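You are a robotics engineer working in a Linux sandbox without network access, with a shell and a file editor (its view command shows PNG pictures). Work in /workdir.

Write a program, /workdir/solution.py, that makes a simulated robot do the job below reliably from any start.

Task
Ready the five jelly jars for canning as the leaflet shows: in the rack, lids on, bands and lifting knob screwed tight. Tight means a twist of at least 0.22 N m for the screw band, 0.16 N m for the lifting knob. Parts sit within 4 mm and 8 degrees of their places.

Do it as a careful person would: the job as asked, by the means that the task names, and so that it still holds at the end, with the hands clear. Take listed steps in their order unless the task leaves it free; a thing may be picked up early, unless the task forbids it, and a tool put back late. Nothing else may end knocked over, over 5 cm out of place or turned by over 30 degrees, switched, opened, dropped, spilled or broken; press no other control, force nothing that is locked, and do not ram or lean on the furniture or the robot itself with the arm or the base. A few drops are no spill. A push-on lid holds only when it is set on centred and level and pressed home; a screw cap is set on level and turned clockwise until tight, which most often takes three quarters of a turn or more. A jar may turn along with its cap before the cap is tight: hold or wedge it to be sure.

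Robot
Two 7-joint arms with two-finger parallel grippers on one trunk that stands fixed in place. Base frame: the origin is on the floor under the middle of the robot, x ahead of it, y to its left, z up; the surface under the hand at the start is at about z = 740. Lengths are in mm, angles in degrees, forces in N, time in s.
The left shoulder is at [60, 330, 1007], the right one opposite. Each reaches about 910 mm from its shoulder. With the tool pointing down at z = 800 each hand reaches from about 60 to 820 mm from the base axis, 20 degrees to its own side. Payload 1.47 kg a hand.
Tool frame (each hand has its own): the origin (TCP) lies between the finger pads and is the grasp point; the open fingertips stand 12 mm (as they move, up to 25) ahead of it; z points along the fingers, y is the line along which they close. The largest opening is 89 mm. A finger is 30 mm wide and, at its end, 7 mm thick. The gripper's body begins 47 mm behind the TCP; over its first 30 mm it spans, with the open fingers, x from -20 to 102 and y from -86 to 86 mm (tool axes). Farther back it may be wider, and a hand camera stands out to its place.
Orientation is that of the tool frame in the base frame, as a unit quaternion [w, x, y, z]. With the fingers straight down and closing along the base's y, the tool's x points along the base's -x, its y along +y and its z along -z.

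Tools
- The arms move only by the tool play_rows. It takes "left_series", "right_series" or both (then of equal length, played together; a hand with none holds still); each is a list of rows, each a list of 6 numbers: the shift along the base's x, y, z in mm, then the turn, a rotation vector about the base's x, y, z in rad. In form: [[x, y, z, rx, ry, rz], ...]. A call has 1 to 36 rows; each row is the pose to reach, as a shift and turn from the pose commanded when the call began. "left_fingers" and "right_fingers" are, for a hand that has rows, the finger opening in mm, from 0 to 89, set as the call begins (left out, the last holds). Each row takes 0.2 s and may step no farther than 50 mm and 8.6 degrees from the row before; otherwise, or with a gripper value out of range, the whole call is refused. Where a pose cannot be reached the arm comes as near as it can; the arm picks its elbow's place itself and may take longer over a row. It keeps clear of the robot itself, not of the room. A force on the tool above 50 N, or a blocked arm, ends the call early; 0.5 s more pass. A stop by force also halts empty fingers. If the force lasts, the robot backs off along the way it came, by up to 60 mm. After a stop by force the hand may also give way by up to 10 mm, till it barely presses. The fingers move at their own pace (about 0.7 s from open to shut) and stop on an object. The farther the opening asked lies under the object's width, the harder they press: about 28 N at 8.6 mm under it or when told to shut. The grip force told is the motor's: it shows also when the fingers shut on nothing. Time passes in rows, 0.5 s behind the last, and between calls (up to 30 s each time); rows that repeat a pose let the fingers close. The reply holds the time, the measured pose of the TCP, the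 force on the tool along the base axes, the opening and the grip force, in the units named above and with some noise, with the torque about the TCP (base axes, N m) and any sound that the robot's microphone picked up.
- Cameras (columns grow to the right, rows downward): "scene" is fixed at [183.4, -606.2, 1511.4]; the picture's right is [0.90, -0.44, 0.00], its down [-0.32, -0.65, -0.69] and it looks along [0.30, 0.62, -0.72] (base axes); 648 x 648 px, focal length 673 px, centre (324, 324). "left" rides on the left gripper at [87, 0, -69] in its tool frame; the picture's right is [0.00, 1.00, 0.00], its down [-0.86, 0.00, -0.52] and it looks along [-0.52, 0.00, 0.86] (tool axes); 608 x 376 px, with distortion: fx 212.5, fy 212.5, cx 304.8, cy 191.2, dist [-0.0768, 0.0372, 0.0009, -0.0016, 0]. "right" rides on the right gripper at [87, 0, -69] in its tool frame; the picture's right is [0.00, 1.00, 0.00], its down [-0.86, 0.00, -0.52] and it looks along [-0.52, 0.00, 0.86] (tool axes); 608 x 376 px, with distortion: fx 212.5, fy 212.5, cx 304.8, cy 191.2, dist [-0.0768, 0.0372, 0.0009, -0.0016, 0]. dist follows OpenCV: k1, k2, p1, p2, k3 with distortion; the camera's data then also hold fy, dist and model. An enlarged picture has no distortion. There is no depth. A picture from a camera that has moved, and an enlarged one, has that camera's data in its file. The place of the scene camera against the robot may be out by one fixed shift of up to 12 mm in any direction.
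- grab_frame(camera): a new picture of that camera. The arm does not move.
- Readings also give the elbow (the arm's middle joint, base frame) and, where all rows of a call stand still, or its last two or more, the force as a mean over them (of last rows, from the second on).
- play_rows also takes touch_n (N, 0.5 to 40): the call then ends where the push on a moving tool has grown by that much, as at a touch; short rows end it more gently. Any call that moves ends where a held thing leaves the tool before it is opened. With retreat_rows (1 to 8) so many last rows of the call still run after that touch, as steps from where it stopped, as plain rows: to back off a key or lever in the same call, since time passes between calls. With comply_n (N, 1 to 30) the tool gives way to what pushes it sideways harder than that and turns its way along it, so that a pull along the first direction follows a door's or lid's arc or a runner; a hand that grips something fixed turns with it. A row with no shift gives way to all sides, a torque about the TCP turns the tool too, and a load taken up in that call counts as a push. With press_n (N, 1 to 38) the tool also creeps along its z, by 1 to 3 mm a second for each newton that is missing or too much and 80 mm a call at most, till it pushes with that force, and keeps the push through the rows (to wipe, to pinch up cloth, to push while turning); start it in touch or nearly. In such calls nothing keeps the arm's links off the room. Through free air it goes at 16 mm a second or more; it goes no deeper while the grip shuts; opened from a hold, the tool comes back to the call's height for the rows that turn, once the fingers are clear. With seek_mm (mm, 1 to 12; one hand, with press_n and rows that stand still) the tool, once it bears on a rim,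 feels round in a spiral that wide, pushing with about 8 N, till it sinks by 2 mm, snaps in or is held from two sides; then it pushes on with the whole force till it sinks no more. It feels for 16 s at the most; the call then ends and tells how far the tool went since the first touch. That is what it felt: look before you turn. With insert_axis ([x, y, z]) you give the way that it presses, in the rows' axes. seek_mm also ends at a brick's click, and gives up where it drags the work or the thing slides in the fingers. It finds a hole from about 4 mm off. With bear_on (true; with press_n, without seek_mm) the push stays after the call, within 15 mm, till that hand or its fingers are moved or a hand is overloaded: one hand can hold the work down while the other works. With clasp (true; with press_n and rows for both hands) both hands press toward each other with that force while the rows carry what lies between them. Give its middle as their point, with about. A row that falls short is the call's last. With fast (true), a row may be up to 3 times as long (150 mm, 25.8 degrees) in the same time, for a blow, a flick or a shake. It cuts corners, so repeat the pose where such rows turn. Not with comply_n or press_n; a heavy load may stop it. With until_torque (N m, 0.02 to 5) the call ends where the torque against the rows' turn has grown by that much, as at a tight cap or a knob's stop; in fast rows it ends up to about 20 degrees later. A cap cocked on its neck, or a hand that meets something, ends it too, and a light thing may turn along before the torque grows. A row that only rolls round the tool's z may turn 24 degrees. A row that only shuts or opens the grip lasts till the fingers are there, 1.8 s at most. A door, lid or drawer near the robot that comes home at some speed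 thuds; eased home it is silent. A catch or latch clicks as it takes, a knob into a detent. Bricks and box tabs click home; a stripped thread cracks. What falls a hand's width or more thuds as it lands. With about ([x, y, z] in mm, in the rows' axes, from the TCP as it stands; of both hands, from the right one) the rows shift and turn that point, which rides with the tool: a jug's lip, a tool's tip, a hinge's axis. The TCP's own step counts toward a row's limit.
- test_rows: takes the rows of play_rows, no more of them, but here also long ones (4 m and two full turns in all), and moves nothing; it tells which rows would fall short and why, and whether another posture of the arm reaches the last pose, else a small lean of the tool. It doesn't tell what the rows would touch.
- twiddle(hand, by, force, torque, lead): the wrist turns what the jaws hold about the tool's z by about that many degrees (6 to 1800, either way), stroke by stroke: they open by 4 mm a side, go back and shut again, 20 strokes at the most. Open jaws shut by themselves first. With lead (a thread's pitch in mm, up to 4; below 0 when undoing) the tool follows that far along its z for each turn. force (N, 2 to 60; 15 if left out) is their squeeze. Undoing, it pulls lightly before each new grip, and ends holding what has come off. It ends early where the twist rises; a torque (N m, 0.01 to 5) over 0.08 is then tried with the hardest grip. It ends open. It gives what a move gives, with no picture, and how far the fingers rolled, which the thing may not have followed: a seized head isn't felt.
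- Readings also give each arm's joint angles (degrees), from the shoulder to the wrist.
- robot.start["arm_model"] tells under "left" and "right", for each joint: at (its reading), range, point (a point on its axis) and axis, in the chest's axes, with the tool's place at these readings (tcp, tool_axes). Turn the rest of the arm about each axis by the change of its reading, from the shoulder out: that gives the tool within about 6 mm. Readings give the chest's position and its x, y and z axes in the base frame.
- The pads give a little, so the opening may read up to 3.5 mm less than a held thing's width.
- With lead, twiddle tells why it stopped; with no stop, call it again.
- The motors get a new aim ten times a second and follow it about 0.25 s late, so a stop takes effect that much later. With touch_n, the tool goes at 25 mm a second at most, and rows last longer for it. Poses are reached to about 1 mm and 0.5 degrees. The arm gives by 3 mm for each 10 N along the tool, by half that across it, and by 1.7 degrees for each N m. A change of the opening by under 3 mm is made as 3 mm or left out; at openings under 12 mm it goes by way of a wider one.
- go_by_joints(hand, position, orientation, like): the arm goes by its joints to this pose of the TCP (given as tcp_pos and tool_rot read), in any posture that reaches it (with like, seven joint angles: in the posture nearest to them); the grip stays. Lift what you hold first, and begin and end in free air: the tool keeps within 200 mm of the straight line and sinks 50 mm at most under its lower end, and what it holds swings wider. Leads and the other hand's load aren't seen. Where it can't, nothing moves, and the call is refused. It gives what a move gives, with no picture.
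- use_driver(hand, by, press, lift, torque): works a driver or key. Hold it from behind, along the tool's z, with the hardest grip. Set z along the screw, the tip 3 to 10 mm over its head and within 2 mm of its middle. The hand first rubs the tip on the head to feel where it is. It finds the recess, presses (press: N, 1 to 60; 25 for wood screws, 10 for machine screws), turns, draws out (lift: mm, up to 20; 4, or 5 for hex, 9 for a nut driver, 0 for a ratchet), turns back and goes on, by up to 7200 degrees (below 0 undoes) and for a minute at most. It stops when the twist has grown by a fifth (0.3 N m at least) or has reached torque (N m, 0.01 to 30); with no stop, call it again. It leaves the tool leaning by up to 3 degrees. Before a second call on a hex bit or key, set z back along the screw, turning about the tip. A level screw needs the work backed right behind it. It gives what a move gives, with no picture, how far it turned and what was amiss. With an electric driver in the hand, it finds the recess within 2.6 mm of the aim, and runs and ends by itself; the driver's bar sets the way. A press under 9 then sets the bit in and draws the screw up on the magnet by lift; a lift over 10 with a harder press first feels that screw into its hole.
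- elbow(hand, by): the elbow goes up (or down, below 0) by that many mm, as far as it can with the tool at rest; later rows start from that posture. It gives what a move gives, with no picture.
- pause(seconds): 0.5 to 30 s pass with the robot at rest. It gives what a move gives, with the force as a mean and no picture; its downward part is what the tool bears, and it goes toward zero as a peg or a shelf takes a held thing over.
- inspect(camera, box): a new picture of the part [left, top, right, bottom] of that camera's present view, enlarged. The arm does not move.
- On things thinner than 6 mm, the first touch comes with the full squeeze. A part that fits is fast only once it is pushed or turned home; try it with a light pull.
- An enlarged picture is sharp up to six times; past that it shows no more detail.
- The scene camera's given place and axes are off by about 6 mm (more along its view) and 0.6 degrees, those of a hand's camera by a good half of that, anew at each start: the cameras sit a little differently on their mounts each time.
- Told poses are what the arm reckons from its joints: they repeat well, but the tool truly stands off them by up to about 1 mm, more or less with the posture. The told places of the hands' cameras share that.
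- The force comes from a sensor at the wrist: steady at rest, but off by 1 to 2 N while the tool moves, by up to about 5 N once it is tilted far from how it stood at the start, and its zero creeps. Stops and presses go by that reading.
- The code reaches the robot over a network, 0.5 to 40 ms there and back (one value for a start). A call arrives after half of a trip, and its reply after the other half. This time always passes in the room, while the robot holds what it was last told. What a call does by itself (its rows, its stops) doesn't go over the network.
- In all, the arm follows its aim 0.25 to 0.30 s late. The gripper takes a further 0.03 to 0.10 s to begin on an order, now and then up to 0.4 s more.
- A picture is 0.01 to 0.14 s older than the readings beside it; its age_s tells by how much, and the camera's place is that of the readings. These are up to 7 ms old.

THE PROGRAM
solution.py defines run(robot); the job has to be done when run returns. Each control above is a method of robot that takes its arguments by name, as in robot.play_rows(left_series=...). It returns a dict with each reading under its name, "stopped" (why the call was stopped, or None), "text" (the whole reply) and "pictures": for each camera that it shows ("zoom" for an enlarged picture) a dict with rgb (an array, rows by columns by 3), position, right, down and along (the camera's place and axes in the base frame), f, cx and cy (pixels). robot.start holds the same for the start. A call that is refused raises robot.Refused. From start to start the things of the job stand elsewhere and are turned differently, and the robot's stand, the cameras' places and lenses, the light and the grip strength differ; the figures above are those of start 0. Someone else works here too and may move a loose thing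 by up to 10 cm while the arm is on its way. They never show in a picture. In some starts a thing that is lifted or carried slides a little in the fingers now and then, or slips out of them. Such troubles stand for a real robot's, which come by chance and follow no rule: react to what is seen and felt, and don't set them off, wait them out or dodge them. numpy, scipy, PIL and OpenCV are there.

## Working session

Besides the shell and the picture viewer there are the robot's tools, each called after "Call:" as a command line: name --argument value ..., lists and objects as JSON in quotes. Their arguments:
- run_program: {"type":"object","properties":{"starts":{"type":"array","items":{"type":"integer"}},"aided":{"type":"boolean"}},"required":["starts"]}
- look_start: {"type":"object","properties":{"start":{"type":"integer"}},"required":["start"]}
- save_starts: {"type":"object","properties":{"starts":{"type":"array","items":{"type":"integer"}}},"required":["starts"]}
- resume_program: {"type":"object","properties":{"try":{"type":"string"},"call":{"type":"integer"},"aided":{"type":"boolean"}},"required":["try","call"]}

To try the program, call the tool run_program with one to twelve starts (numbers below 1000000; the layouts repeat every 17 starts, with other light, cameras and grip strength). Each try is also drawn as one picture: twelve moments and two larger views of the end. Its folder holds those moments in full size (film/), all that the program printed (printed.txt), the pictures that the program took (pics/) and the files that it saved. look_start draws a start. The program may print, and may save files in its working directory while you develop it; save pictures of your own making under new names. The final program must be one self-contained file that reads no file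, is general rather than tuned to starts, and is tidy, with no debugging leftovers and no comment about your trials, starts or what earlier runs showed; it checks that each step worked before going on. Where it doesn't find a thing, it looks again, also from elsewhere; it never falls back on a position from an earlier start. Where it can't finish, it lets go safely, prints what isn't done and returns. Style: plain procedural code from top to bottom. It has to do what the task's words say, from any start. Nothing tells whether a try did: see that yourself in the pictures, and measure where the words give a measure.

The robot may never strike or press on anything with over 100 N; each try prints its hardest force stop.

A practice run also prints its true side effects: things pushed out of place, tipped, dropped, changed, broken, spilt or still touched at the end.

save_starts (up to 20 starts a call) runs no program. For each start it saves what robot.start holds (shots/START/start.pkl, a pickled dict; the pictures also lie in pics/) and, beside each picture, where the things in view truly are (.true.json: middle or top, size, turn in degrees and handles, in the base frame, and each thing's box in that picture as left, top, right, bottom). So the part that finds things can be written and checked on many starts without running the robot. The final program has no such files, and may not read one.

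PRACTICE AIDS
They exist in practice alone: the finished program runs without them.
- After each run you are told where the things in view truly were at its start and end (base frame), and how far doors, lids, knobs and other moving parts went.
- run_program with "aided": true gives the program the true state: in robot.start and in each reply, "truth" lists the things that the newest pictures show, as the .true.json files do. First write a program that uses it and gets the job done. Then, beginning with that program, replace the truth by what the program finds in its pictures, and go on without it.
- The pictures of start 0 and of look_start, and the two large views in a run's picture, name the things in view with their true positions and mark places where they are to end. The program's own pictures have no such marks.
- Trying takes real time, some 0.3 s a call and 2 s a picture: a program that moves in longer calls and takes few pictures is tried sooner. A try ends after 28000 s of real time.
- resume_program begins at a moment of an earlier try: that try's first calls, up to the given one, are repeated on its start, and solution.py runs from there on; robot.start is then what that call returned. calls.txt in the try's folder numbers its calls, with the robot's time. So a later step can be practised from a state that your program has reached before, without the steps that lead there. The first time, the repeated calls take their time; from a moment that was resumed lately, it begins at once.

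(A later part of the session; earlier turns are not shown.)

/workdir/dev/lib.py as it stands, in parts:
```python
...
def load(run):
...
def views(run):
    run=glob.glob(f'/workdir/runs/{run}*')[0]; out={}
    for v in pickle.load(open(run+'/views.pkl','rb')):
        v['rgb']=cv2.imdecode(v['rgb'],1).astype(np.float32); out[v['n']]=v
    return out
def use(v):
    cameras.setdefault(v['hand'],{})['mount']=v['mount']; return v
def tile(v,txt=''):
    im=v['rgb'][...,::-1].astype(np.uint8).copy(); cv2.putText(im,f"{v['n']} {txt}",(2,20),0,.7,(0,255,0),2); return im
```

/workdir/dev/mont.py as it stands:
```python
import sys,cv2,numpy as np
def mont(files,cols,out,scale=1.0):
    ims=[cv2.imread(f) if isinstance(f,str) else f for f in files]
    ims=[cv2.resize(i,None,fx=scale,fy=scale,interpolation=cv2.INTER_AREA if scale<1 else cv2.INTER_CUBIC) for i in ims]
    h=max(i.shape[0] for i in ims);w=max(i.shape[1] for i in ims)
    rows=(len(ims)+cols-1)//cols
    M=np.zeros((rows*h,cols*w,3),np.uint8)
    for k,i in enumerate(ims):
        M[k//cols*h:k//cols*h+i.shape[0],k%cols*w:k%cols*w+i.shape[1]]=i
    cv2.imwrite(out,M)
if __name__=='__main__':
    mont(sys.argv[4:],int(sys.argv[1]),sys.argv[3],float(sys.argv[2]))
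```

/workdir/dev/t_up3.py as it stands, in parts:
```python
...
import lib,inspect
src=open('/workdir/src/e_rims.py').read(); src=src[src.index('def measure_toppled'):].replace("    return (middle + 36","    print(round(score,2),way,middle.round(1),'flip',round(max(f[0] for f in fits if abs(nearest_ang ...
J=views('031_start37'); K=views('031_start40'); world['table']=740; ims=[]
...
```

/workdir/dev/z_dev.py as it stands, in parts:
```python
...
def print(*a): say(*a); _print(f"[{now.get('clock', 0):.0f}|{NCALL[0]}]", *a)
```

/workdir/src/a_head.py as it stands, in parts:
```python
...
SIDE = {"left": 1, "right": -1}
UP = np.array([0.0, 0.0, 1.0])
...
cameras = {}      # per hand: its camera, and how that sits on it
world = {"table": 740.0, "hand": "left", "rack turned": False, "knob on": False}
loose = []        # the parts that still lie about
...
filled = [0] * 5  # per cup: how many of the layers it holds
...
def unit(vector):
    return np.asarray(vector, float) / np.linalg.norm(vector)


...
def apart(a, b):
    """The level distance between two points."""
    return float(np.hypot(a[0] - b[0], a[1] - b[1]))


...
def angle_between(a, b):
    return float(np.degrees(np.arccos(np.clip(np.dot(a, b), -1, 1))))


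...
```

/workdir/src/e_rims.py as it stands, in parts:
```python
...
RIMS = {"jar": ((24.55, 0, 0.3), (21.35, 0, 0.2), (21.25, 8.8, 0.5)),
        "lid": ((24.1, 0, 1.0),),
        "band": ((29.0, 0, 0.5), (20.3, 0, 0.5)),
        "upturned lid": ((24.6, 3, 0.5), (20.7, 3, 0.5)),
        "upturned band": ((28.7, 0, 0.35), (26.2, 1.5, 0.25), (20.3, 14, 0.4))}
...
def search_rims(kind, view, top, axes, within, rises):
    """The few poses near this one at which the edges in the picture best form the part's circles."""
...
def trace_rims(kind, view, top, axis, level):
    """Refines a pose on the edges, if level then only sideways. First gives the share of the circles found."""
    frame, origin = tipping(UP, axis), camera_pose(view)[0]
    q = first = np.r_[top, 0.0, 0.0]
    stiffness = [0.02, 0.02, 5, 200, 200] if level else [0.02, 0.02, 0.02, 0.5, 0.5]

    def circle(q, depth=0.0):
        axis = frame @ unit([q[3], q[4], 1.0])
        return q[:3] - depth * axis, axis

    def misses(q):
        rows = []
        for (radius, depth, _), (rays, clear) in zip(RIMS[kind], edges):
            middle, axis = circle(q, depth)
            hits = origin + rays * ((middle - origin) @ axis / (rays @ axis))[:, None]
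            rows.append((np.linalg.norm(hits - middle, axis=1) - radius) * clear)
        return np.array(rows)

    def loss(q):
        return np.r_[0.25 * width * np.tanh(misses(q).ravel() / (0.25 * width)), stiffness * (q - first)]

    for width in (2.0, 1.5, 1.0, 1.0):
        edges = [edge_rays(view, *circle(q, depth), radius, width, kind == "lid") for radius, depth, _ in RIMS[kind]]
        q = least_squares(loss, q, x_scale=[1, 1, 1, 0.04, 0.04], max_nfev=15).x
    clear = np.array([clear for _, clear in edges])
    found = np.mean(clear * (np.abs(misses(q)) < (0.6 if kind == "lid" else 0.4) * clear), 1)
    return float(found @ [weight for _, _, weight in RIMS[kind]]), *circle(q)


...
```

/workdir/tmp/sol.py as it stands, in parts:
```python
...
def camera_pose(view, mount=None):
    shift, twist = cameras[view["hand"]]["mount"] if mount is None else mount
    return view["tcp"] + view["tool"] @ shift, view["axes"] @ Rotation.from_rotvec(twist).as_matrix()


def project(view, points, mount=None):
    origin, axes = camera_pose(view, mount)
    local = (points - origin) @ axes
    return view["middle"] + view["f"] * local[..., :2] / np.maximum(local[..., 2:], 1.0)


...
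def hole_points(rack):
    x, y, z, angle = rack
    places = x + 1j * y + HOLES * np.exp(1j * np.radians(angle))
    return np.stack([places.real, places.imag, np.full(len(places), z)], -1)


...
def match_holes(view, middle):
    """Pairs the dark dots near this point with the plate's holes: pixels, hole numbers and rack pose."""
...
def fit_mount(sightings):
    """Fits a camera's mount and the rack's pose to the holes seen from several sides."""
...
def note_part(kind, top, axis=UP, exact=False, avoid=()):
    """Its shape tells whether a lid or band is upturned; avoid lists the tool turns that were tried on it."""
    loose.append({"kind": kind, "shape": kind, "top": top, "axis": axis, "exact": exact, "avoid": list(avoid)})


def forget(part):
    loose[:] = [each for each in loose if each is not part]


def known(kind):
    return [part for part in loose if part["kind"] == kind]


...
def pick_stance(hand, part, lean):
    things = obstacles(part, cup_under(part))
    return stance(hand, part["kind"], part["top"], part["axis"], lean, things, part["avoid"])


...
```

```bash
cd /workdir/dev; python - <<'P'
from lib import *
V=views('035_start63')
mont([tile(V[n]) for n in (245,247,254,256,225,263)],3,'/workdir/tmp/m.png',0.8)
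P
grep -E "lid [lr] (level|free)" /workdir/runs/035_start63/log.txt | head -30 | cut -c1-130
```

```text
[251|161]    upturned lid l free q0.28 NOT FOUND near [618. -92. 766.]
[251|161]    lid l level q0.90 [617.7 -91.3 766. ] d[-0.3  0.7  0. ] tilt 0.1 err [-0.3  0.7  0.5] t0
[260|165]    lid r level q0.88 [617.8 -92.  766. ] d[ 0.1 -0.7 -0. ] tilt 0.1 err [-0.2 -0.   0.5] t0
[270|172]    lid r level q0.97 [591.8  -7.9 887.6] d[ 0.7 -0.3 -0.1] tilt 0.1 err [0.8 0.1 0.1] t0
[273|174]    lid r level q0.97 [582.2  20.1 843.4] d[-0.1 -0.1 -0.1] tilt 0.1 err [ 0.2 -0.8 -0.1] t0
[281|181]    lid r level q0.99 [582.5  20.  819.9] d[-0.4 -0.4 -0.1] tilt 0.2 err [ 0.5 -0.  -0.6] t0
[286|183]    upturned lid r free q0.45 NOT FOUND near [ 618. -180.  766.]
[286|183]    lid r level q0.90 [ 617.7 -180.   766. ] d[-0.3  0.  -0. ] tilt 0.1 err [-0.3  0.   0.5] t0
[289|185]    lid r level q0.95 [ 617.7 -179.9  765.9] d[-0.   0.1 -0. ] tilt 0.1 err [-0.3  0.1  0.4] t0
[299|192]    lid r level q0.67 [477.2  28.8 889.3] d[ 0.1 -0.6 -0. ] tilt 0.0 err [ 0.2 -1.2 -0.2] t0
[302|194]    lid r level q0.62 [502.   47.3 843.1] d[ 0.7  0.4 -0. ] tilt 0.1 err [ 1.  -0.7 -0.4] t0
[310|201]    lid r level q0.77 [500.6  47.5 820. ] d[-0.7  0.2 -0. ] tilt 0.1 err [-0.4 -0.5 -0.5] t0
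[314|203]    upturned lid r free q0.47 NOT FOUND near [ 530. -268.  766.]
[314|203]    lid r level q0.93 [ 529.8 -268.4  766. ] d[-0.2 -0.4 -0. ] tilt 0.1 err [-0.2 -0.4  0.5] t0
[317|205]    lid r level q0.96 [ 529.7 -268.7  765.9] d[-0.1 -0.3 -0. ] tilt 0.1 err [-0.3 -0.7  0.4] t0
[328|212]    lid r level q0.82 [601.5  68.3 888.2] d[-0.1 -0.4 -0.1] tilt 0.1 err [-0.5 -0.7 -0.3] t1
[331|214]    lid r level q0.92 [634.   89.4 843.9] d[ 0.2 -0.2 -0.1] tilt 0.1 err [-0.  -0.6 -0.6] t0
[339|221]    lid r level q0.93 [633.4  90.1 820. ] d[ 0.   0.1 -0. ] tilt 0.1 err [-0.6 -0.9 -0.5] t0
[348|225]    upturned lid l free q0.31 NOT FOUND near [ 530. -180.  766.]
[348|225]    lid l level q0.82 [ 529.9 -179.5  766. ] d[-0.1  0.5 -0. ] tilt 0.0 err [-0.1  0.5  0.5] t0
[351|227]    lid l level q0.85 [ 530.1 -179.5  765.9] d[ 0.2  0.  -0. ] tilt 0.1 err [0.1 0.5 0.4] t0
[362|234]    lid l level q0.83 [469.7 157.  888.9] d[-0.3  0.1 -0.1] tilt 0.1 err [-0.3  1.  -0.6] t0
[364|236]    lid l level q0.81 [502.  131.8 843.1] d[ 0.6 -0.1 -0. ] tilt 0.0 err [ 0.  -0.2 -0.4] t1
[373|243]    lid l level q0.95 [501.4 133.3 820. ] d[ 0.2  0.2 -0. ] tilt 0.1 err [-0.6  1.3 -0.5] t0
[376|245]    upturned lid l free q0.32 NOT FOUND near [530. -92. 766.]
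[376|245]    lid l level q0.52 NOT FOUND near [530. -92. 766.]
[376|245]    lid l free q1.00 [532.4 -93.3 770.4] d[ 2.4 -1.3  4.4] tilt 1.3 err [ 2.4 -1.3  4.9] t0
[379|247]    lid l level q0.99 [532.7 -94.1 770.3] d[ 0.3 -0.8 -0.1] tilt 0.1 err [ 2.7 -2.1  4.8] t0
[389|254]    lid l level q0.56 [588.6 188.9 887.3] d[-1.5 -0.1 -0. ] tilt 0.0 err [-2.4 -4.1  3.8] t1
[392|256]    lid l level q0.67 [583.3 158.9 843. ] d[ 0.1 -0.2 -0. ] tilt 0.0 err [-2.7 -4.1  3.5] t1
```

View /workdir/tmp/m.png

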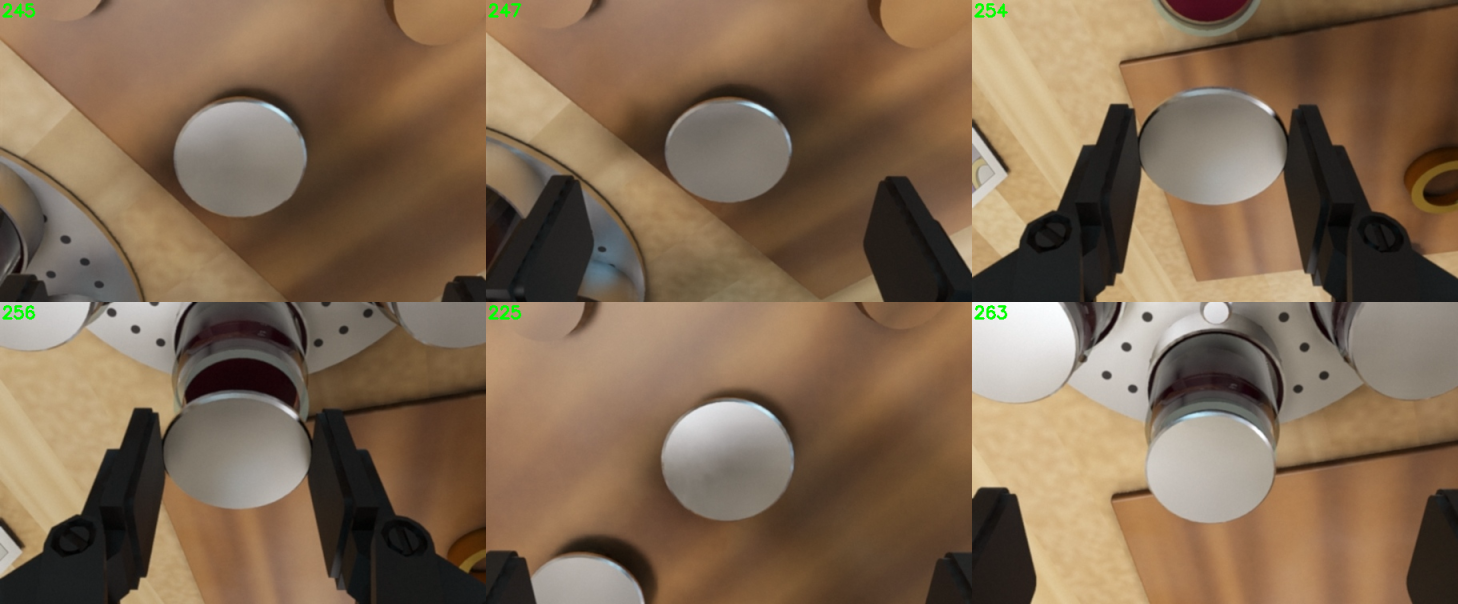

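```bash
cd /workdir; awk '/\|10[0-9]\]|\|11[0-9]\]/,0' runs/035_start61/log.txt | grep -v "jar l level\|jar r level\|rack " | head -52 | cut -c1-210; echo; grep -n -B12 -A8 "743\] Mishap" runs/035_start41/log.txt | cut -c1-200
```

```text
[156|101]    jar l free q0.86 [691.2 108.2 857.5] d[ 0.4  0.2 -0. ] tilt 1.4 err [-0.2 -0.2 -1.5] t1
[156|101]    held moved [ 0.4 -0.1  0. ] 1.1
[162|104]    feel False [ 0.5 -0.4  2.9] [0.2, -0.1, 2.7]
[171|111]    jar l free q0.89 [727.8 201.5 817.8] d[-2.2 -0.5 -1.2] tilt 0.2 err [-0.3 -0.4 -1.2] t0
[171|111] pick jar left 15
[173|113]    jar l free q0.92 [727.9 201.6 817.9] d[0.1 0.1 0.2] tilt 0.1 err [-0.1 -0.4 -1.1] t0
[178|115]    feel False [-0.3 -0.3 -0.6] [0.2, 0.8, 0.1]
[180|117]    gap 53.9 22.4 [  0  40  11  89  -4  36 -14]
[180|117] put 0
[182|118]   !! stopped in row 7 (left hand): the held thing left the tool; the commanded pose is now the measured one heard: thud | stopped in row 7 (left hand): the held thing left the tool; the commanded pose
[182|118] Mishap: the left hand was stopped on its way.
[182|118]    NOT holding 40.0
[182|118]    NOT holding 40.0
[192|125]    jar l free q0.71 NOT FOUND near [737.6  34.4 818. ]
[195|127]    jar l free q0.69 NOT FOUND near [737.6  34.4 818. ]
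[202|135]    jar l free q0.72 [695.9 -39.3 823.1] d[13.3 -7.7  5.1] tilt 11.3 err [ 97.4 -45.7   5.8] t0
[205|137]    jar l free q0.70 NOT FOUND near [682.6 -31.6 818. ]
[219|157] stock jar [[748, 352], [590, 304]]
[226|160]    jar l free q0.84 [748.4 350.  818. ] d[ 0.4 -2.  -1. ] tilt 0.3 err [ 0.2  0.1 -1. ] t0
[226|160] pick jar left 8
[229|162]    jar l free q0.94 [748.4 349.9 817.9] d[-0.  -0.1 -0.1] tilt 0.1 err [ 0.3 -0.  -1.1] t0
[233|164]    feel False [-0.5 -0.3  0.2] [-0.2, 0.1, 0.1]
[236|166]    gap 54.8 23.1 [ 3 45 -7 77  6 49 -3]
[236|166] put 4
[240|169]    jar l free q0.96 [608.7  67.2 955.2] d[-0.2 -0.3 -0.1] tilt 0.1 err [-0.4 -0.8 -0.8] t0
[240|169]    held moved [-0.   0.4  0.1] 0.2
[245|171]    jar l free q0.91 [682.5 -30.6 857.9] d[-0.  0. -0.] tilt 0.2 err [-0.4 -0.6 -1.1] t0
[245|171]    held moved [-0. -0.  0.] 0.0
[251|174]    feel False [ 0.4 -0.   2.8] [0.3, 0.2, 1.9]
[260|181]    jar l free q0.45 NOT FOUND near [590. 304. 819.]
[263|183]    toppled (array([544.1, 291.4, 771. ]), array([-0.9, -0.4,  0. ])) ([578.0, 306.0, 775.0], 116.0, 90)
[275|203] right jar [544.1 291.4 771. ] [-91.4 -40.7   0. ] 89 ('left', -45) [644.3 359.4 819. ] [0. 0. 1.] tool [-21.7  67.3 -70.7]
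[280|204] pick jar left -45
[289|207]    feel False [ 0.2  0.2 -0.1] [0.5, -0.5, -0.1]
[291|209]    gap 55.2 22.5 [ -8  18  22 134 -98  41 116]
[292|210]   !! stopped in row 4 (left hand): the held thing left the tool; the commanded pose is now the measured one stopped in row 4 (left hand): the held thing left the tool; the commanded pose is now the me
[292|210] Mishap: the left hand was stopped on its way.
[292|210]    NOT holding 40.0
[292|210]    NOT holding 40.0
[303|217]    jar l free q0.72 [751.7  28.3 823.9] d[14.  -6.   5.9] tilt 11.4 err [74.9 54.4  6.6] t0
[306|219]    jar l free q0.74 [750.3  39.9 822.6] d[12.6  5.6  4.6] tilt 4.8 err [ 62.4 -68.3   4.7] t0
[328|247] stock jar [[544, 386]]
[334|250]    jar l free q0.49 NOT FOUND near [544. 386. 819.]
[337|252]    toppled (array([503.8, 372.4, 771. ]), array([-0.8, -0.5,  0. ])) ([535.0, 392.0, 774.0], 119.0, 90)
[350|272] Mishap: the jar can't be brought to a handy place.
[360|278]    jar l free q0.71 NOT FOUND near [737.4  34.4 818. ]
[363|280]    jar l free q0.70 NOT FOUND near [737.4  34.4 818. ]
[384|308] Mishap: the jar can't be brought to a handy place.
[394|314]    jar l free q0.70 NOT FOUND near [737.4  34.5 818. ]
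[397|316]    jar l free q0.71 NOT FOUND near [737.4  34.5 818. ]
[418|344] Mishap: the jar can't be brought to a handy place.
[430|350]    jar l free q0.70 NOT FOUND near [737.2  34.4 818. ]

368-[1217|721]    twist 1.5 False [624.5 100.7 832.1] -24 [0.3, -0.5, 3.6] T 0.16 -0.11 57.3 [609.8  99.3 790.1] [0.9, 0.3, 0.6]
369-[1218|722]    twist 1.5 False [624.5 100.7 831.9] -26 [0.2, -0.9, 3.5] T 0.12 -0.09 56.7 [609.7  99.3 790.1] [0.8, 0.5, 0.5]
370-[1220|723]    twist 1.5 False [624.6 100.7 832. ] -27 [-0.1, -0.8, 3.8] T 0.24 -0.19 56.7 [609.8  99.3 790.1] [0.6, 0.7, 0.4]
371-[1221|724]    twist 1.5 False [624.6 100.7 832. ] -28 [-0.1, -0.8, 4.0] T 0.29 -0.24 56.7 [609.8  99.3 790.1] [1.1, 1.2, 0.4]
372-[1222|725]    twist 1.5 False [624.7 100.5 832. ] -30 [-0.7, -0.6, 5.3] T 0.39 -0.37 56.7 [609.9  99.2 790.1] [1.2, 1.3, 0.4]
373-[1227|729]    band l free q0.92 [624.  100.2 822.4] d[ 0.6  0.2 -0.6] tilt 0.6 err [-0.   1.2 -0.1] t0
374-[1230|731] == state 35
375-[1239|735] pick knob left 0
376-[1243|737]    knob 4 135 (array([683.1, 547.2, 775.3]), array([-1.7, -3.7, 99.9]))
377-[1248|739]    feel False [-0.7 -0.1 -0.6] [0.4, -0.3, -0.2]
378-[1251|741]    gap 39.3 27.9 [-16  48  -3  74   2  58  -1]
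379-[1256|743]   !! stopped in row 9 (left hand): the held thing left the tool; the commanded pose is now the measured one heard: thud | stopped in row 9 (left hand): the held thing left the tool; the
380:[1256|743] Mishap: the left hand was stopped on its way.
381-[1256|743]    NOT holding 0.0
382-[1256|743]    NOT holding 0.0
383-[1258|744]   !! None heard: thud, thud
384-[1272|764] stock knob [[840, -612]]
385-[1291|772]    knob 3 26 None
386-[1299|776] stock knob []
387-[1313|795] stock knob [[840, -612]]
388-[1332|803]    knob 3 24 None
```

View /workdir/runs/035_start61/film.png

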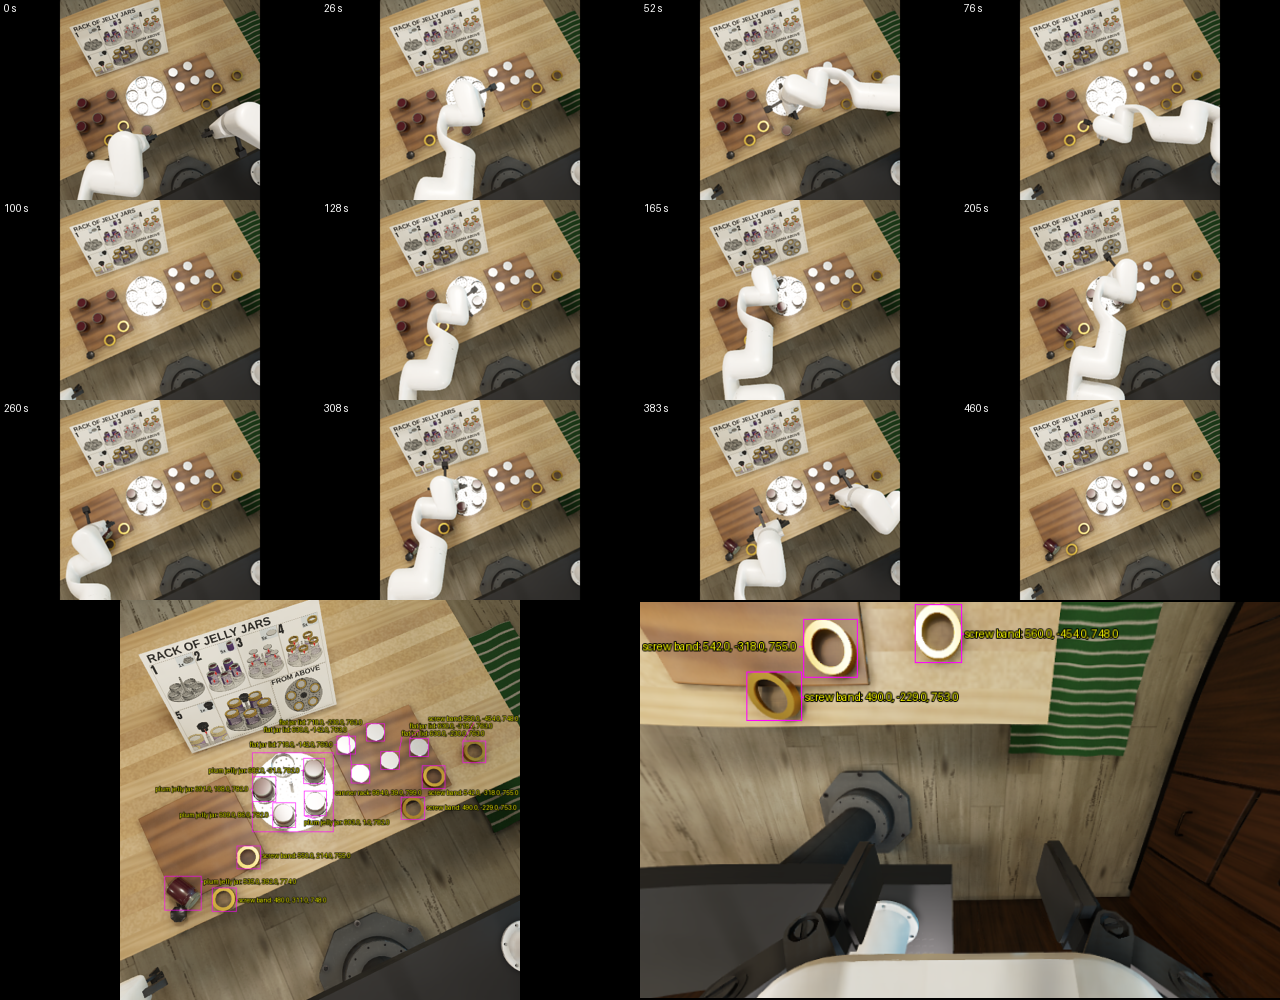

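```bash
cd /workdir/dev; cat > t_cal.py <<'P'
from lib import *
for run,h,ns in (('035_start66','right',(35,37,39,41,43)),('035_start66','left',(23,25,27,29,31))):
    V=views(run); S=[]; world['rack']=np.array([560,40,746,0.])
    for n in ns:
        v=use(V[n]); S.append((v,match_holes(v,np.array([560,40,746.]))))
    m,r,mis=fit_mount(S); print(h,mis)
    for v,(px,num,rk) in S:
        k=round((S[0][1][2][3]-rk[3])/72); e=project(v,hole_points(r-[0,0,0,72*k])[num],m)-px
        s=v['f']/np.linalg.norm(camera_pose(v,m)[0]-r[:3])
        print('  px/mm',round(s,2),'mean',e.mean(0).round(2),'sd',e.std(0).round(2),'max',np.abs(e).max().round(2))
P
python t_cal.py
cat > t_lid.py <<'P'
from lib import *
import re
# every level lid fit of the recorded runs, with other radii
rows=[]
for d in sorted(glob.glob('/workdir/runs/03[45]_*')):
    V=views(d.split('/')[-1]+'/' if False else d.split('/')[-1]) if os.path.getsize(d+'/views.pkl') else {}
    for l in open(d+'/log.txt'):
        m=re.match(r'\[\d+\|(\d+)\]\s+lid \w level q(\S+) (?:NOT FOUND near )?\[([^\]]*)\]',l)
        if m and int(m[1]) in V:
            v=V[int(m[1])]; p=np.array(m[3].split(),float)
            ts=[t for t in v['truth'] or [] if t['name'].endswith('lid')]
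            if not ts: continue
            t=min(ts,key=lambda t:np.linalg.norm(t['centre']-p))
            if np.linalg.norm(t['centre']-p)<12 and t['tilt']<3: rows.append((d[-11:],v,p,np.array(t['centre'])+[0,0,2.5],float(m[2])))
for r in rows: r[1]['rgb']=r[1]['rgb'].astype(np.uint8)
pickle.dump(rows,open('/workdir/tmp/lids.pkl','wb')); print(len(rows))
P
sed -i "s|run=glob.glob(f'/workdir/runs/{run}\*')\[0\]|run=sorted(glob.glob(f'/workdir/runs/{run}*'),key=len)[0]|" lib.py; python t_lid.py
```

```text
right 0.5680774862904343
  px/mm 1.32 mean [-0.44  0.79] sd [0.24 0.15] max 1.16
  px/mm 1.29 mean [0.01 0.06] sd [0.12 0.11] max 0.38
  px/mm 1.33 mean [ 1.03 -0.02] sd [0.22 0.17] max 1.51
  px/mm 1.28 mean [-0.24 -0.  ] sd [0.15 0.13] max 0.9
  px/mm 1.33 mean [-0.04 -0.96] sd [0.21 0.11] max 1.14
left 0.12834518570059228
  px/mm 1.36 mean [0.1  0.06] sd [0.06 0.14] max 0.51
  px/mm 1.31 mean [-0.05 -0.05] sd [0.08 0.09] max 0.35
  px/mm 1.37 mean [0.   0.03] sd [0.11 0.16] max 0.6
  px/mm 1.31 mean [ 0.09 -0.05] sd [0.1  0.12] max 0.76
  px/mm 1.36 mean [-0.13  0.01] sd [0.09 0.1 ] max 0.32
644
```

```bash
cd /workdir/dev; cat > t_lid2.py <<'P'
from lib import *
rows=pickle.load(open('/workdir/tmp/lids.pkl','rb'))
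for r in rows: r[1]['rgb']=r[1]['rgb'].astype(np.float32)
src=open('/workdir/src/e_rims.py').read()
def trial(name,rims,tol,inner,free=False):
    g=globals(); exec(src.replace('0.6 if kind == "lid"',f'{tol} if kind == "lid"').replace('width, kind == "lid")',f'width, {inner})'),g); RIMS['lid']=rims
    out=[]
    for run,v,p,t,q0 in rows[::3] if free else rows:
        use(v); held_=bool(v['held']); z=t[2] if held_ else (766 if t[2]<790 else 820)
        top=np.r_[t[:2]+[1,-1],z]
        if free: q,tp,ax=max((trace_rims('lid',v,*g_,False) for g_ in search_rims('lid',v,top,[UP],4,(-4,0,4))),key=lambda f:f[0])
        else: q,tp,ax=trace_rims('lid',v,*search_rims('lid',v,top,[UP],4,(0,))[0],True)
        out.append((q,*(tp-t),held_,angle_between(ax,UP)))
    o=np.array(out); e=np.hypot(o[:,1],o[:,2])
    print(name,'q pct',np.percentile(o[:,0],[0,1,5,25]).round(2),'exy',np.percentile(e,[50,90,99,100]).round(2),'ez',np.percentile(o[:,3],[0,5,50,95,100]).round(1),'tilt',np.percentile(o[:,5],[50,95,100]).round(1),flush=True)
for free in (False,True):
    trial('24.1 .6',((24.1,0,1.0),),0.6,True,free)
    trial('24.5 .8',((24.5,0.3,1.0),),0.8,True,free)
    trial('24.4 .8',((24.4,0,1.0),),0.8,True,free)
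P
time python t_lid2.py
```

```text
24.1 .6 q pct [0.52 0.58 0.63 0.81] exy [0.86 1.52 2.26 2.99] ez [-0.6 -0.6 -0.   0.5  0.6] tilt [0.1 0.1 0.2]
24.5 .8 q pct [0.53 0.65 0.71 0.81] exy [0.96 1.72 2.54 4.39] ez [-0.5 -0.5 -0.   0.5  0.6] tilt [0.  0.1 0.2]
24.4 .8 q pct [0.54 0.64 0.71 0.79] exy [0.97 1.71 2.66 4.51] ez [-0.6 -0.5 -0.   0.5  0.6] tilt [0.  0.1 0.2]
24.1 .6 q pct [0.85 0.87 0.89 0.93] exy [1.18 2.   3.11 3.94] ez [-3.4 -2.6 -1.2  3.1  5.5] tilt [ 0.6  3.1 23. ]
24.5 .8 q pct [0.87 0.88 0.91 0.93] exy [1.92 2.85 3.56 4.06] ez [-6.2 -5.  -2.9  1.3  3.2] tilt [0.7 3.8 7. ]
24.4 .8 q pct [0.87 0.89 0.91 0.94] exy [1.78 2.6  3.19 3.61] ez [-5.7 -4.6 -2.7  0.8  3.5] tilt [0.7 3.4 6.9]
real	1m29.153s
user	1m28.026s
sys	0m1.296s
```

```bash
cd /workdir; grep -HE "^\S+\s+lid \w level q\S+ NOT" runs/03*/log.txt | sed 's/runs.//; s/.log.txt//' | cut -c1-110 | sort -t q -k2 | tail -22; echo; grep -n -B3 -A22 "257\] Mishap" runs/035_start62/log.txt | cut -c1-150
```

```text
031_start41:[337|239]    lid r level q0.38 NOT FOUND near [769.3  43.9 842.3]
031_start35:[290|204]    lid l level q0.41 NOT FOUND near [596. -88. 745.]
031_start35:[290|204]    lid l level q0.41 NOT FOUND near [596. -88. 752.]
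035_start41:[362|239]    lid r level q0.43 NOT FOUND near [757.   44.2 820. ]
033_start4:[218|147]    lid r level q0.45 NOT FOUND near [ 460.5 -399.9  752. ]
033_start23:[224|152]    lid r level q0.47 NOT FOUND near [ 690.  -292.5  752. ]
035_start41:[360|237]    lid r level q0.48 NOT FOUND near [757.   44.2 820. ]
035_start58:[383|259]    lid r level q0.50 NOT FOUND near [708.7 114.1 842.7]
031_start35:[252|169]    lid l level q0.51 NOT FOUND near [718.6 105.8 820. ]
035_start63:[376|245]    lid l level q0.52 NOT FOUND near [530. -92. 766.]
031_start35:[250|167]    lid l level q0.53 NOT FOUND near [718.6 105.8 820. ]
031_start35:[263|177]    lid l level q0.55 NOT FOUND near [638.7  -7.8 820. ]
031_start35:[265|179]    lid l level q0.55 NOT FOUND near [720.8 -33.1 820. ]
031_start35:[258|173]    lid l level q0.56 NOT FOUND near [637.4  78.  820. ]
031_start35:[245|163]    lid l level q0.56 NOT FOUND near [770.1  37.1 820. ]
031_start35:[260|175]    lid l level q0.60 NOT FOUND near [638.7  -7.8 820. ]
031_start35:[255|171]    lid l level q0.61 NOT FOUND near [637.4  78.  820. ]
031_start35:[268|181]    lid l level q0.66 NOT FOUND near [720.8 -33.1 820. ]
031_start35:[247|165]    lid l level q0.69 NOT FOUND near [770.1  37.1 820. ]
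031_start35:[504|364]    lid l level q0.82 NOT FOUND near [718.5 105.7 820. ]
031_start35:[496|356]    lid l level q0.83 NOT FOUND near [718.4 105.5 820. ]
031_start35:[500|360]    lid l level q0.87 NOT FOUND near [718.5 105.7 820. ]

162-[381|256]    gap 56.4 20.1 [  0   4  -3 145   0  30   0]
163-[381|256] put 4
164-[383|257]   !! stopped in row 11 (right hand): the held thing left the tool; the commanded pose is now the measured one heard: thud | stopped in r
165:[383|257] Mishap: the right hand was stopped on its way.
166-[383|257]    NOT holding 44.6
167-[383|257]    NOT holding 44.6
168-[391|262]    rack l 39 [559.7  40.8 746.   -0. ] (array([-0.3,  0.8]), -90.0)
169-[393|264]    band l level q0.28 NOT FOUND near [632.7  40.8 828. ]
170-[393|264]    band l free q0.61 NOT FOUND near [632.7  40.8 828. ]
171-[396|266]    band l level q0.28 NOT FOUND near [632.7  40.8 828. ]
172-[396|266]    band l free q0.60 NOT FOUND near [632.7  40.8 828. ]
173-[398|268]    band l level q0.28 NOT FOUND near [582.3 110.2 828. ]
174-[398|268]    band l free q0.64 NOT FOUND near [582.3 110.2 828. ]
175-[401|270]    band l level q0.29 NOT FOUND near [582.3 110.2 828. ]
176-[401|270]    band l free q0.64 NOT FOUND near [582.3 110.2 828. ]
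177-[404|272]    band l level q0.22 NOT FOUND near [500.6  83.7 828. ]
178-[404|272]    band l free q0.60 NOT FOUND near [500.6  83.7 828. ]
179-[407|274]    band l level q0.26 NOT FOUND near [500.6  83.7 828. ]
180-[407|274]    band l free q0.56 NOT FOUND near [500.6  83.7 828. ]
181-[410|276]    band l level q0.31 NOT FOUND near [500.6  -2.1 828. ]
182-[410|276]    band l free q0.65 NOT FOUND near [500.6  -2.1 828. ]
183-[412|278]    band l level q0.23 NOT FOUND near [500.6  -2.1 828. ]
184-[412|278]    band l free q0.60 NOT FOUND near [500.6  -2.1 828. ]
185-[415|280]    band l level q0.25 NOT FOUND near [582.2 -28.6 828. ]
186-[415|280]    band l free q0.59 NOT FOUND near [582.2 -28.6 828. ]
187-[418|282]    band l level q0.23 NOT FOUND near [582.2 -28.6 828. ]
```

```bash
cd /workdir; python - <<'P'
p='src/e_rims.py'; s=open(p).read()
s=s.replace('''    found = np.mean(clear * (np.abs(misses(q)) < (0.6 if kind == "lid" else 0.4) * clear), 1)
''','''    offset, leeway = (0.4, 1.0) if kind == "lid" else (0.0, 0.4)  # a lid shows either edge of its bevel
    found = np.mean(clear * (np.abs(misses(q) - offset * clear) < leeway * clear), 1)
''')
open(p,'w').write(s)
P
cd dev; cat > t_lid3.py <<'P'
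from lib import *
rows=pickle.load(open('/workdir/tmp/lids.pkl','rb'))
for r in rows: r[1]['rgb']=r[1]['rgb'].astype(np.float32)
def q_of(v,top,within=4): return max((trace_rims('lid',v,*g,True) for g in search_rims('lid',v,top,[UP],within,(0,))),key=lambda f:f[0])
for dz in (0,7,14):
    out=[]
    for run,v,p,t,q0 in rows[::1 if dz==0 else 5]:
        use(v); z=t[2] if v['held'] else (766 if t[2]<790 else 820)
        o=camera_pose(v)[0]; top=np.r_[t[:2],z]; top=top+(o-top)*dz/(o[2]-z)
        q,tp,ax=q_of(v,top); out.append((q,apart(tp,t),bool(v['held']),t[2]>790))
    o=np.array(out)
    for name,m in (('peg',(o[:,2]==0)&(o[:,3]==0)),('held',o[:,2]==1),('jar',(o[:,2]==0)&(o[:,3]==1))):
        print(dz,name,m.sum(),'q',np.percentile(o[m,0],[0,1,5,50,95,100]).round(2),'e',np.percentile(o[m,1],[50,99,100]).round(1))
P
python t_lid3.py
```

```text
0 peg 210 q [0.61 0.63 0.73 0.97 1.   1.  ] e [0.9 1.9 2.1]
0 held 311 q [0.57 0.61 0.63 0.92 1.   1.  ] e [0.8 2.3 3. ]
0 jar 123 q [0.56 0.66 0.73 0.98 1.   1.  ] e [0.9 2.2 2.6]
7 peg 79 q [0.2  0.32 0.44 0.57 0.75 0.94] e [4.1 7.2 7.4]
7 held 21 q [0.42 0.44 0.51 0.62 0.78 0.79] e [2.5 4.5 4.7]
7 jar 29 q [0.53 0.53 0.55 0.62 0.76 0.78] e [4.8 7.2 7.4]
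14 peg 79 q [0.27 0.27 0.34 0.48 0.62 0.68] e [ 9.2 14.5 14.7]
14 held 21 q [0.43 0.43 0.44 0.57 0.64 0.66] e [4.6 7.7 7.8]
14 jar 29 q [0.43 0.44 0.48 0.59 0.67 0.71] e [ 8.9 13.6 13.9]
```

```bash
cd /workdir; python - <<'P'
p='src/e_rims.py'; s=open(p).read()
s=s.replace('''    offset, leeway = (0.4, 1.0) if kind == "lid" else (0.0, 0.4)  # a lid shows either edge of its bevel
    found = np.mean(clear * (np.abs(misses(q) - offset * clear) < leeway * clear), 1)
''','''    found = np.mean(clear * (np.abs(misses(q)) < (0.6 if kind == "lid" else 0.4) * clear), 1)
''')
open(p,'w').write(s)
P
cat runs/03[1-5]*/log.txt | python -c "
import sys,re,collections,numpy as np
D=collections.defaultdict(list)
for l in sys.stdin:
    m=re.match(r'\S+\s+((?:upturned )?\w+) [lr] (level|free) q(\S+) (NOT)?',l)
    if m: D[m[1],m[2],bool(m[4])].append(float(m[3]))
for k in sorted(D): v=np.sort(D[k]); print(k,len(v),v[:6] if not k[2] else '',v[-8:] if k[2] else '')
"; grep -hE "\s lid . free q" runs/033*/log.txt | cut -c1-120 | head -14
```

```text
('band', 'free', False) 861 [0.5  0.52 0.53 0.53 0.54 0.54] 
('band', 'free', True) 18  [0.6  0.6  0.61 0.64 0.64 0.65 0.65 0.66]
('band', 'level', False) 158 [0.5  0.51 0.52 0.53 0.56 0.56] 
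('band', 'level', True) 29  [0.38 0.43 0.44 0.44 0.44 0.47 0.47 0.47]
('jar', 'free', False) 680 [0.5  0.5  0.5  0.51 0.51 0.51] 
('jar', 'free', True) 143  [0.69 0.7  0.7  0.7  0.7  0.71 0.71 0.71]
('jar', 'level', False) 383 [0.51 0.51 0.52 0.53 0.54 0.55] 
('jar', 'level', True) 46  [0.35 0.35 0.36 0.44 0.45 0.46 0.47 0.48]
('lid', 'free', False) 33 [0.87 0.89 0.89 0.89 0.9  0.9 ] 
('lid', 'free', True) 10  [0.82 0.82 0.83 0.84 0.84 0.86 0.86 0.86]
('lid', 'level', False) 907 [0.5  0.5  0.53 0.53 0.56 0.56] 
('lid', 'level', True) 25  [0.56 0.6  0.61 0.66 0.69 0.82 0.83 0.87]
('upturned band', 'free', False) 3 [0.53 0.67 0.78] 
('upturned band', 'free', True) 102  [0.57 0.57 0.57 0.57 0.58 0.58 0.58 0.59]
('upturned lid', 'free', False) 6 [0.89 0.93 0.96 1.   1.   1.  ] 
('upturned lid', 'free', True) 109  [0.52 0.52 0.52 0.52 0.53 0.53 0.53 0.54]
[107|81]    lid r free q0.96 [649.2 -22.4 948.8] d[-0.4 -0.1 -0.6] tilt 90.0 err [-0.8  1.1 -0.2] t90
[224|152]    lid r free q0.94 [ 689.7 -293.   743.5] d[-0.4 -0.5 -8.5] tilt 0.4 err [-0.3 -1.  -1. ] t0
[246|175]    lid r free q0.99 [ 690.2 -293.2  744.5] d[ 0.5 -0.2  1. ] tilt 0.2 err [ 0.2 -1.2 -0. ] t0
[101|79]    lid r free q0.94 [ 558.3 -127.6  950.4] d[-1.5  1.6  0.6] tilt 90.4 err [-0.7  1.9 -0.6] t90
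[218|147]    lid r free q0.98 [ 461.3 -400.4  742. ] d[  0.8  -0.5 -10. ] tilt 0.1 err [ 0.3 -0.4 -2.5] t0
[238|170]    lid r free q0.93 [ 461.  -400.8  743.5] d[-0.3 -0.5  1.5] tilt 0.2 err [ 0.  -0.8 -1. ] t0
```

```bash
cd /workdir; grep -HE "(jar|band) [lr] (level|free) q0\.(4[0-9]|5[0-7])" runs/03[45]*/log.txt | grep -v upturned | sed 's/runs.//; s/.log.txt//; s/  */ /g' | grep -v "free q.... NOT" | cut -c1-140 | head -50
```

```text
034_start35:[374|248] jar r level q0.44 NOT FOUND near [770.3 36.3 818. ]
034_start40:[357|239] jar r level q0.53 [729.7 76.4 818. ] d[ 0.2 -1.8 -0. ] tilt 0.0 err [-1.3 -0.6 -0. ] t0
034_start41:[322|242] jar l level q0.55 [810. -13.3 818. ] d[-1.2 0.4 -0. ] tilt 0.0 err [-0.9 2.7 -0. ] t0
034_start42:[479|314] band l level q0.51 [684.6 108.7 827.9] d[ 0.3 -0.4 -0.1] tilt 0.1 err [ 0.6 -0.3 0.4] t0
034_start42:[508|334] band l level q0.52 [603. -3.9 827.9] d[ 2.1 -0.7 -0.1] tilt 0.2 err [1.1 0.1 0.4] t0
034_start43:[485|318] band l level q0.56 [640.8 136.6 828. ] d[ 1.4 -0.9 -0. ] tilt 0.0 err [-1.2 -0.4 0.5] t0
034_start43:[514|338] band l level q0.56 [724.7 151.8 828. ] d[ 0.8 -1. -0. ] tilt 0.0 err [-1.3 -0.2 0.5] t0
034_start44:[231|151] jar l level q0.56 [690.2 106.5 818. ] d[-1.9 -0.6 0. ] tilt 0.1 err [-1.8 -0.5 0. ] t0
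034_start44:[294|191] jar l level q0.56 [737.2 35.6 818. ] d[-0.2 1.5 0. ] tilt 0.0 err [-0.8 1.6 0. ] t0
034_start44:[310|201] jar l level q0.56 [692.3 106.8 818. ] d[ 0.5 -0.2 0. ] tilt 0.1 err [ 0.3 -0.2 0. ] t0
034_start44:[557|376] band l level q0.56 [693. 107.2 828. ] d[-0.8 0.4 0. ] tilt 0.1 err [0. 1.2 0.5] t0
035_start41:[379|249] jar l level q0.51 [709.4 117.7 818. ] d[-0.1 1.8 -0. ] tilt 0.0 err [-1.6 1.7 -0. ] t0
035_start57:[354|239] jar r level q0.54 [729.1 78.6 818. ] d[ 0.1 0.8 -0. ] tilt 0.0 err [-0.9 0.6 -0. ] t0
035_start58:[344|228] jar r level q0.48 NOT FOUND near [756.4 43.8 818. ]
035_start58:[349|232] jar r level q0.47 NOT FOUND near [756.3 43.8 818. ]
035_start58:[381|256] jar r level q0.52 [708.3 114.7 818. ] d[-1. -0.9 0. ] tilt 0.0 err [-0.7 -1.3 0. ] t0
035_start59:[360|240] jar r level q0.57 [733.5 40.1 818.1] d[ 1.1 -0.8 0.1] tilt 0.0 err [-0.5 -0.9 0.1] t0
035_start59:[501|335] band l level q0.53 [602.7 -2.4 828. ] d[ 1. -0.8 -0. ] tilt 0.1 err [ 0.7 -0.4 0.5] t0
```

```bash
cd /workdir; grep -E "stock|leaflet" runs/035_start61/log.txt | head -5 | cut -c1-200; cd dev; cat > t_hem.py <<'P'
from lib import *
st=pickle.load(open(sorted(glob.glob('/workdir/runs/035_start61/state_scene*'))[0],'rb'))
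cameras.update(st[0]); world.update(st[1]); loose[:]=[p for p in st[2] if p['kind']!='jar']; filled[:]=[0,1,1,1,1]
note_part('jar',np.array([503.8,372.4,771.]),unit([-0.84,-0.54,0]),True); jar=loose[-1]
def show():
    print({(h[0],l):round(pick_stance(h,jar,l)[0],1) for h in SIDE for l in (-45,55,65,75,90,105,120)})
show()
k=known('knob')[0]; print(k['top']); forget(k); show()
V=views('035_start61'); mont([tile(V[n]) for n in (183,250,252)],3,'/workdir/tmp/m.png',0.8)
P
python t_hem.py
```

```text
[15|20] leaflet [5000 5000  850  850  850  862  868  868  874  880 5000 5000]
[55|43] stock jar [[646, 306], [730, 202], [490, 112], [640, 394], [748, 352]]
[55|43] stock lid [[630, -230], [718, -228], [632, -318], [630, -140], [720, -140]]
[55|43] stock band [[526, 302], [542, -318], [562, 212], [490, -228], [562, -452]]
[55|43] stock knob [[498, 414]]
{('l', -45): inf, ('l', 55): inf, ('l', 65): inf, ('l', 75): inf, ('l', 90): inf, ('l', 105): inf, ('l', 120): inf, ('r', -45): inf, ('r', 55): inf, ('r', 65): inf, ('r', 75): inf, ('r', 90): inf, ('r', 105): inf, ('r', 120): inf}
[498.  414.  782.5]
{('l', -45): np.float64(11.5), ('l', 55): inf, ('l', 65): inf, ('l', 75): inf, ('l', 90): inf, ('l', 105): inf, ('l', 120): inf, ('r', -45): np.float64(19.4), ('r', 55): inf, ('r', 65): inf, ('r', 75): inf, ('r', 90): inf, ('r', 105): inf, ('r', 120): inf}
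```

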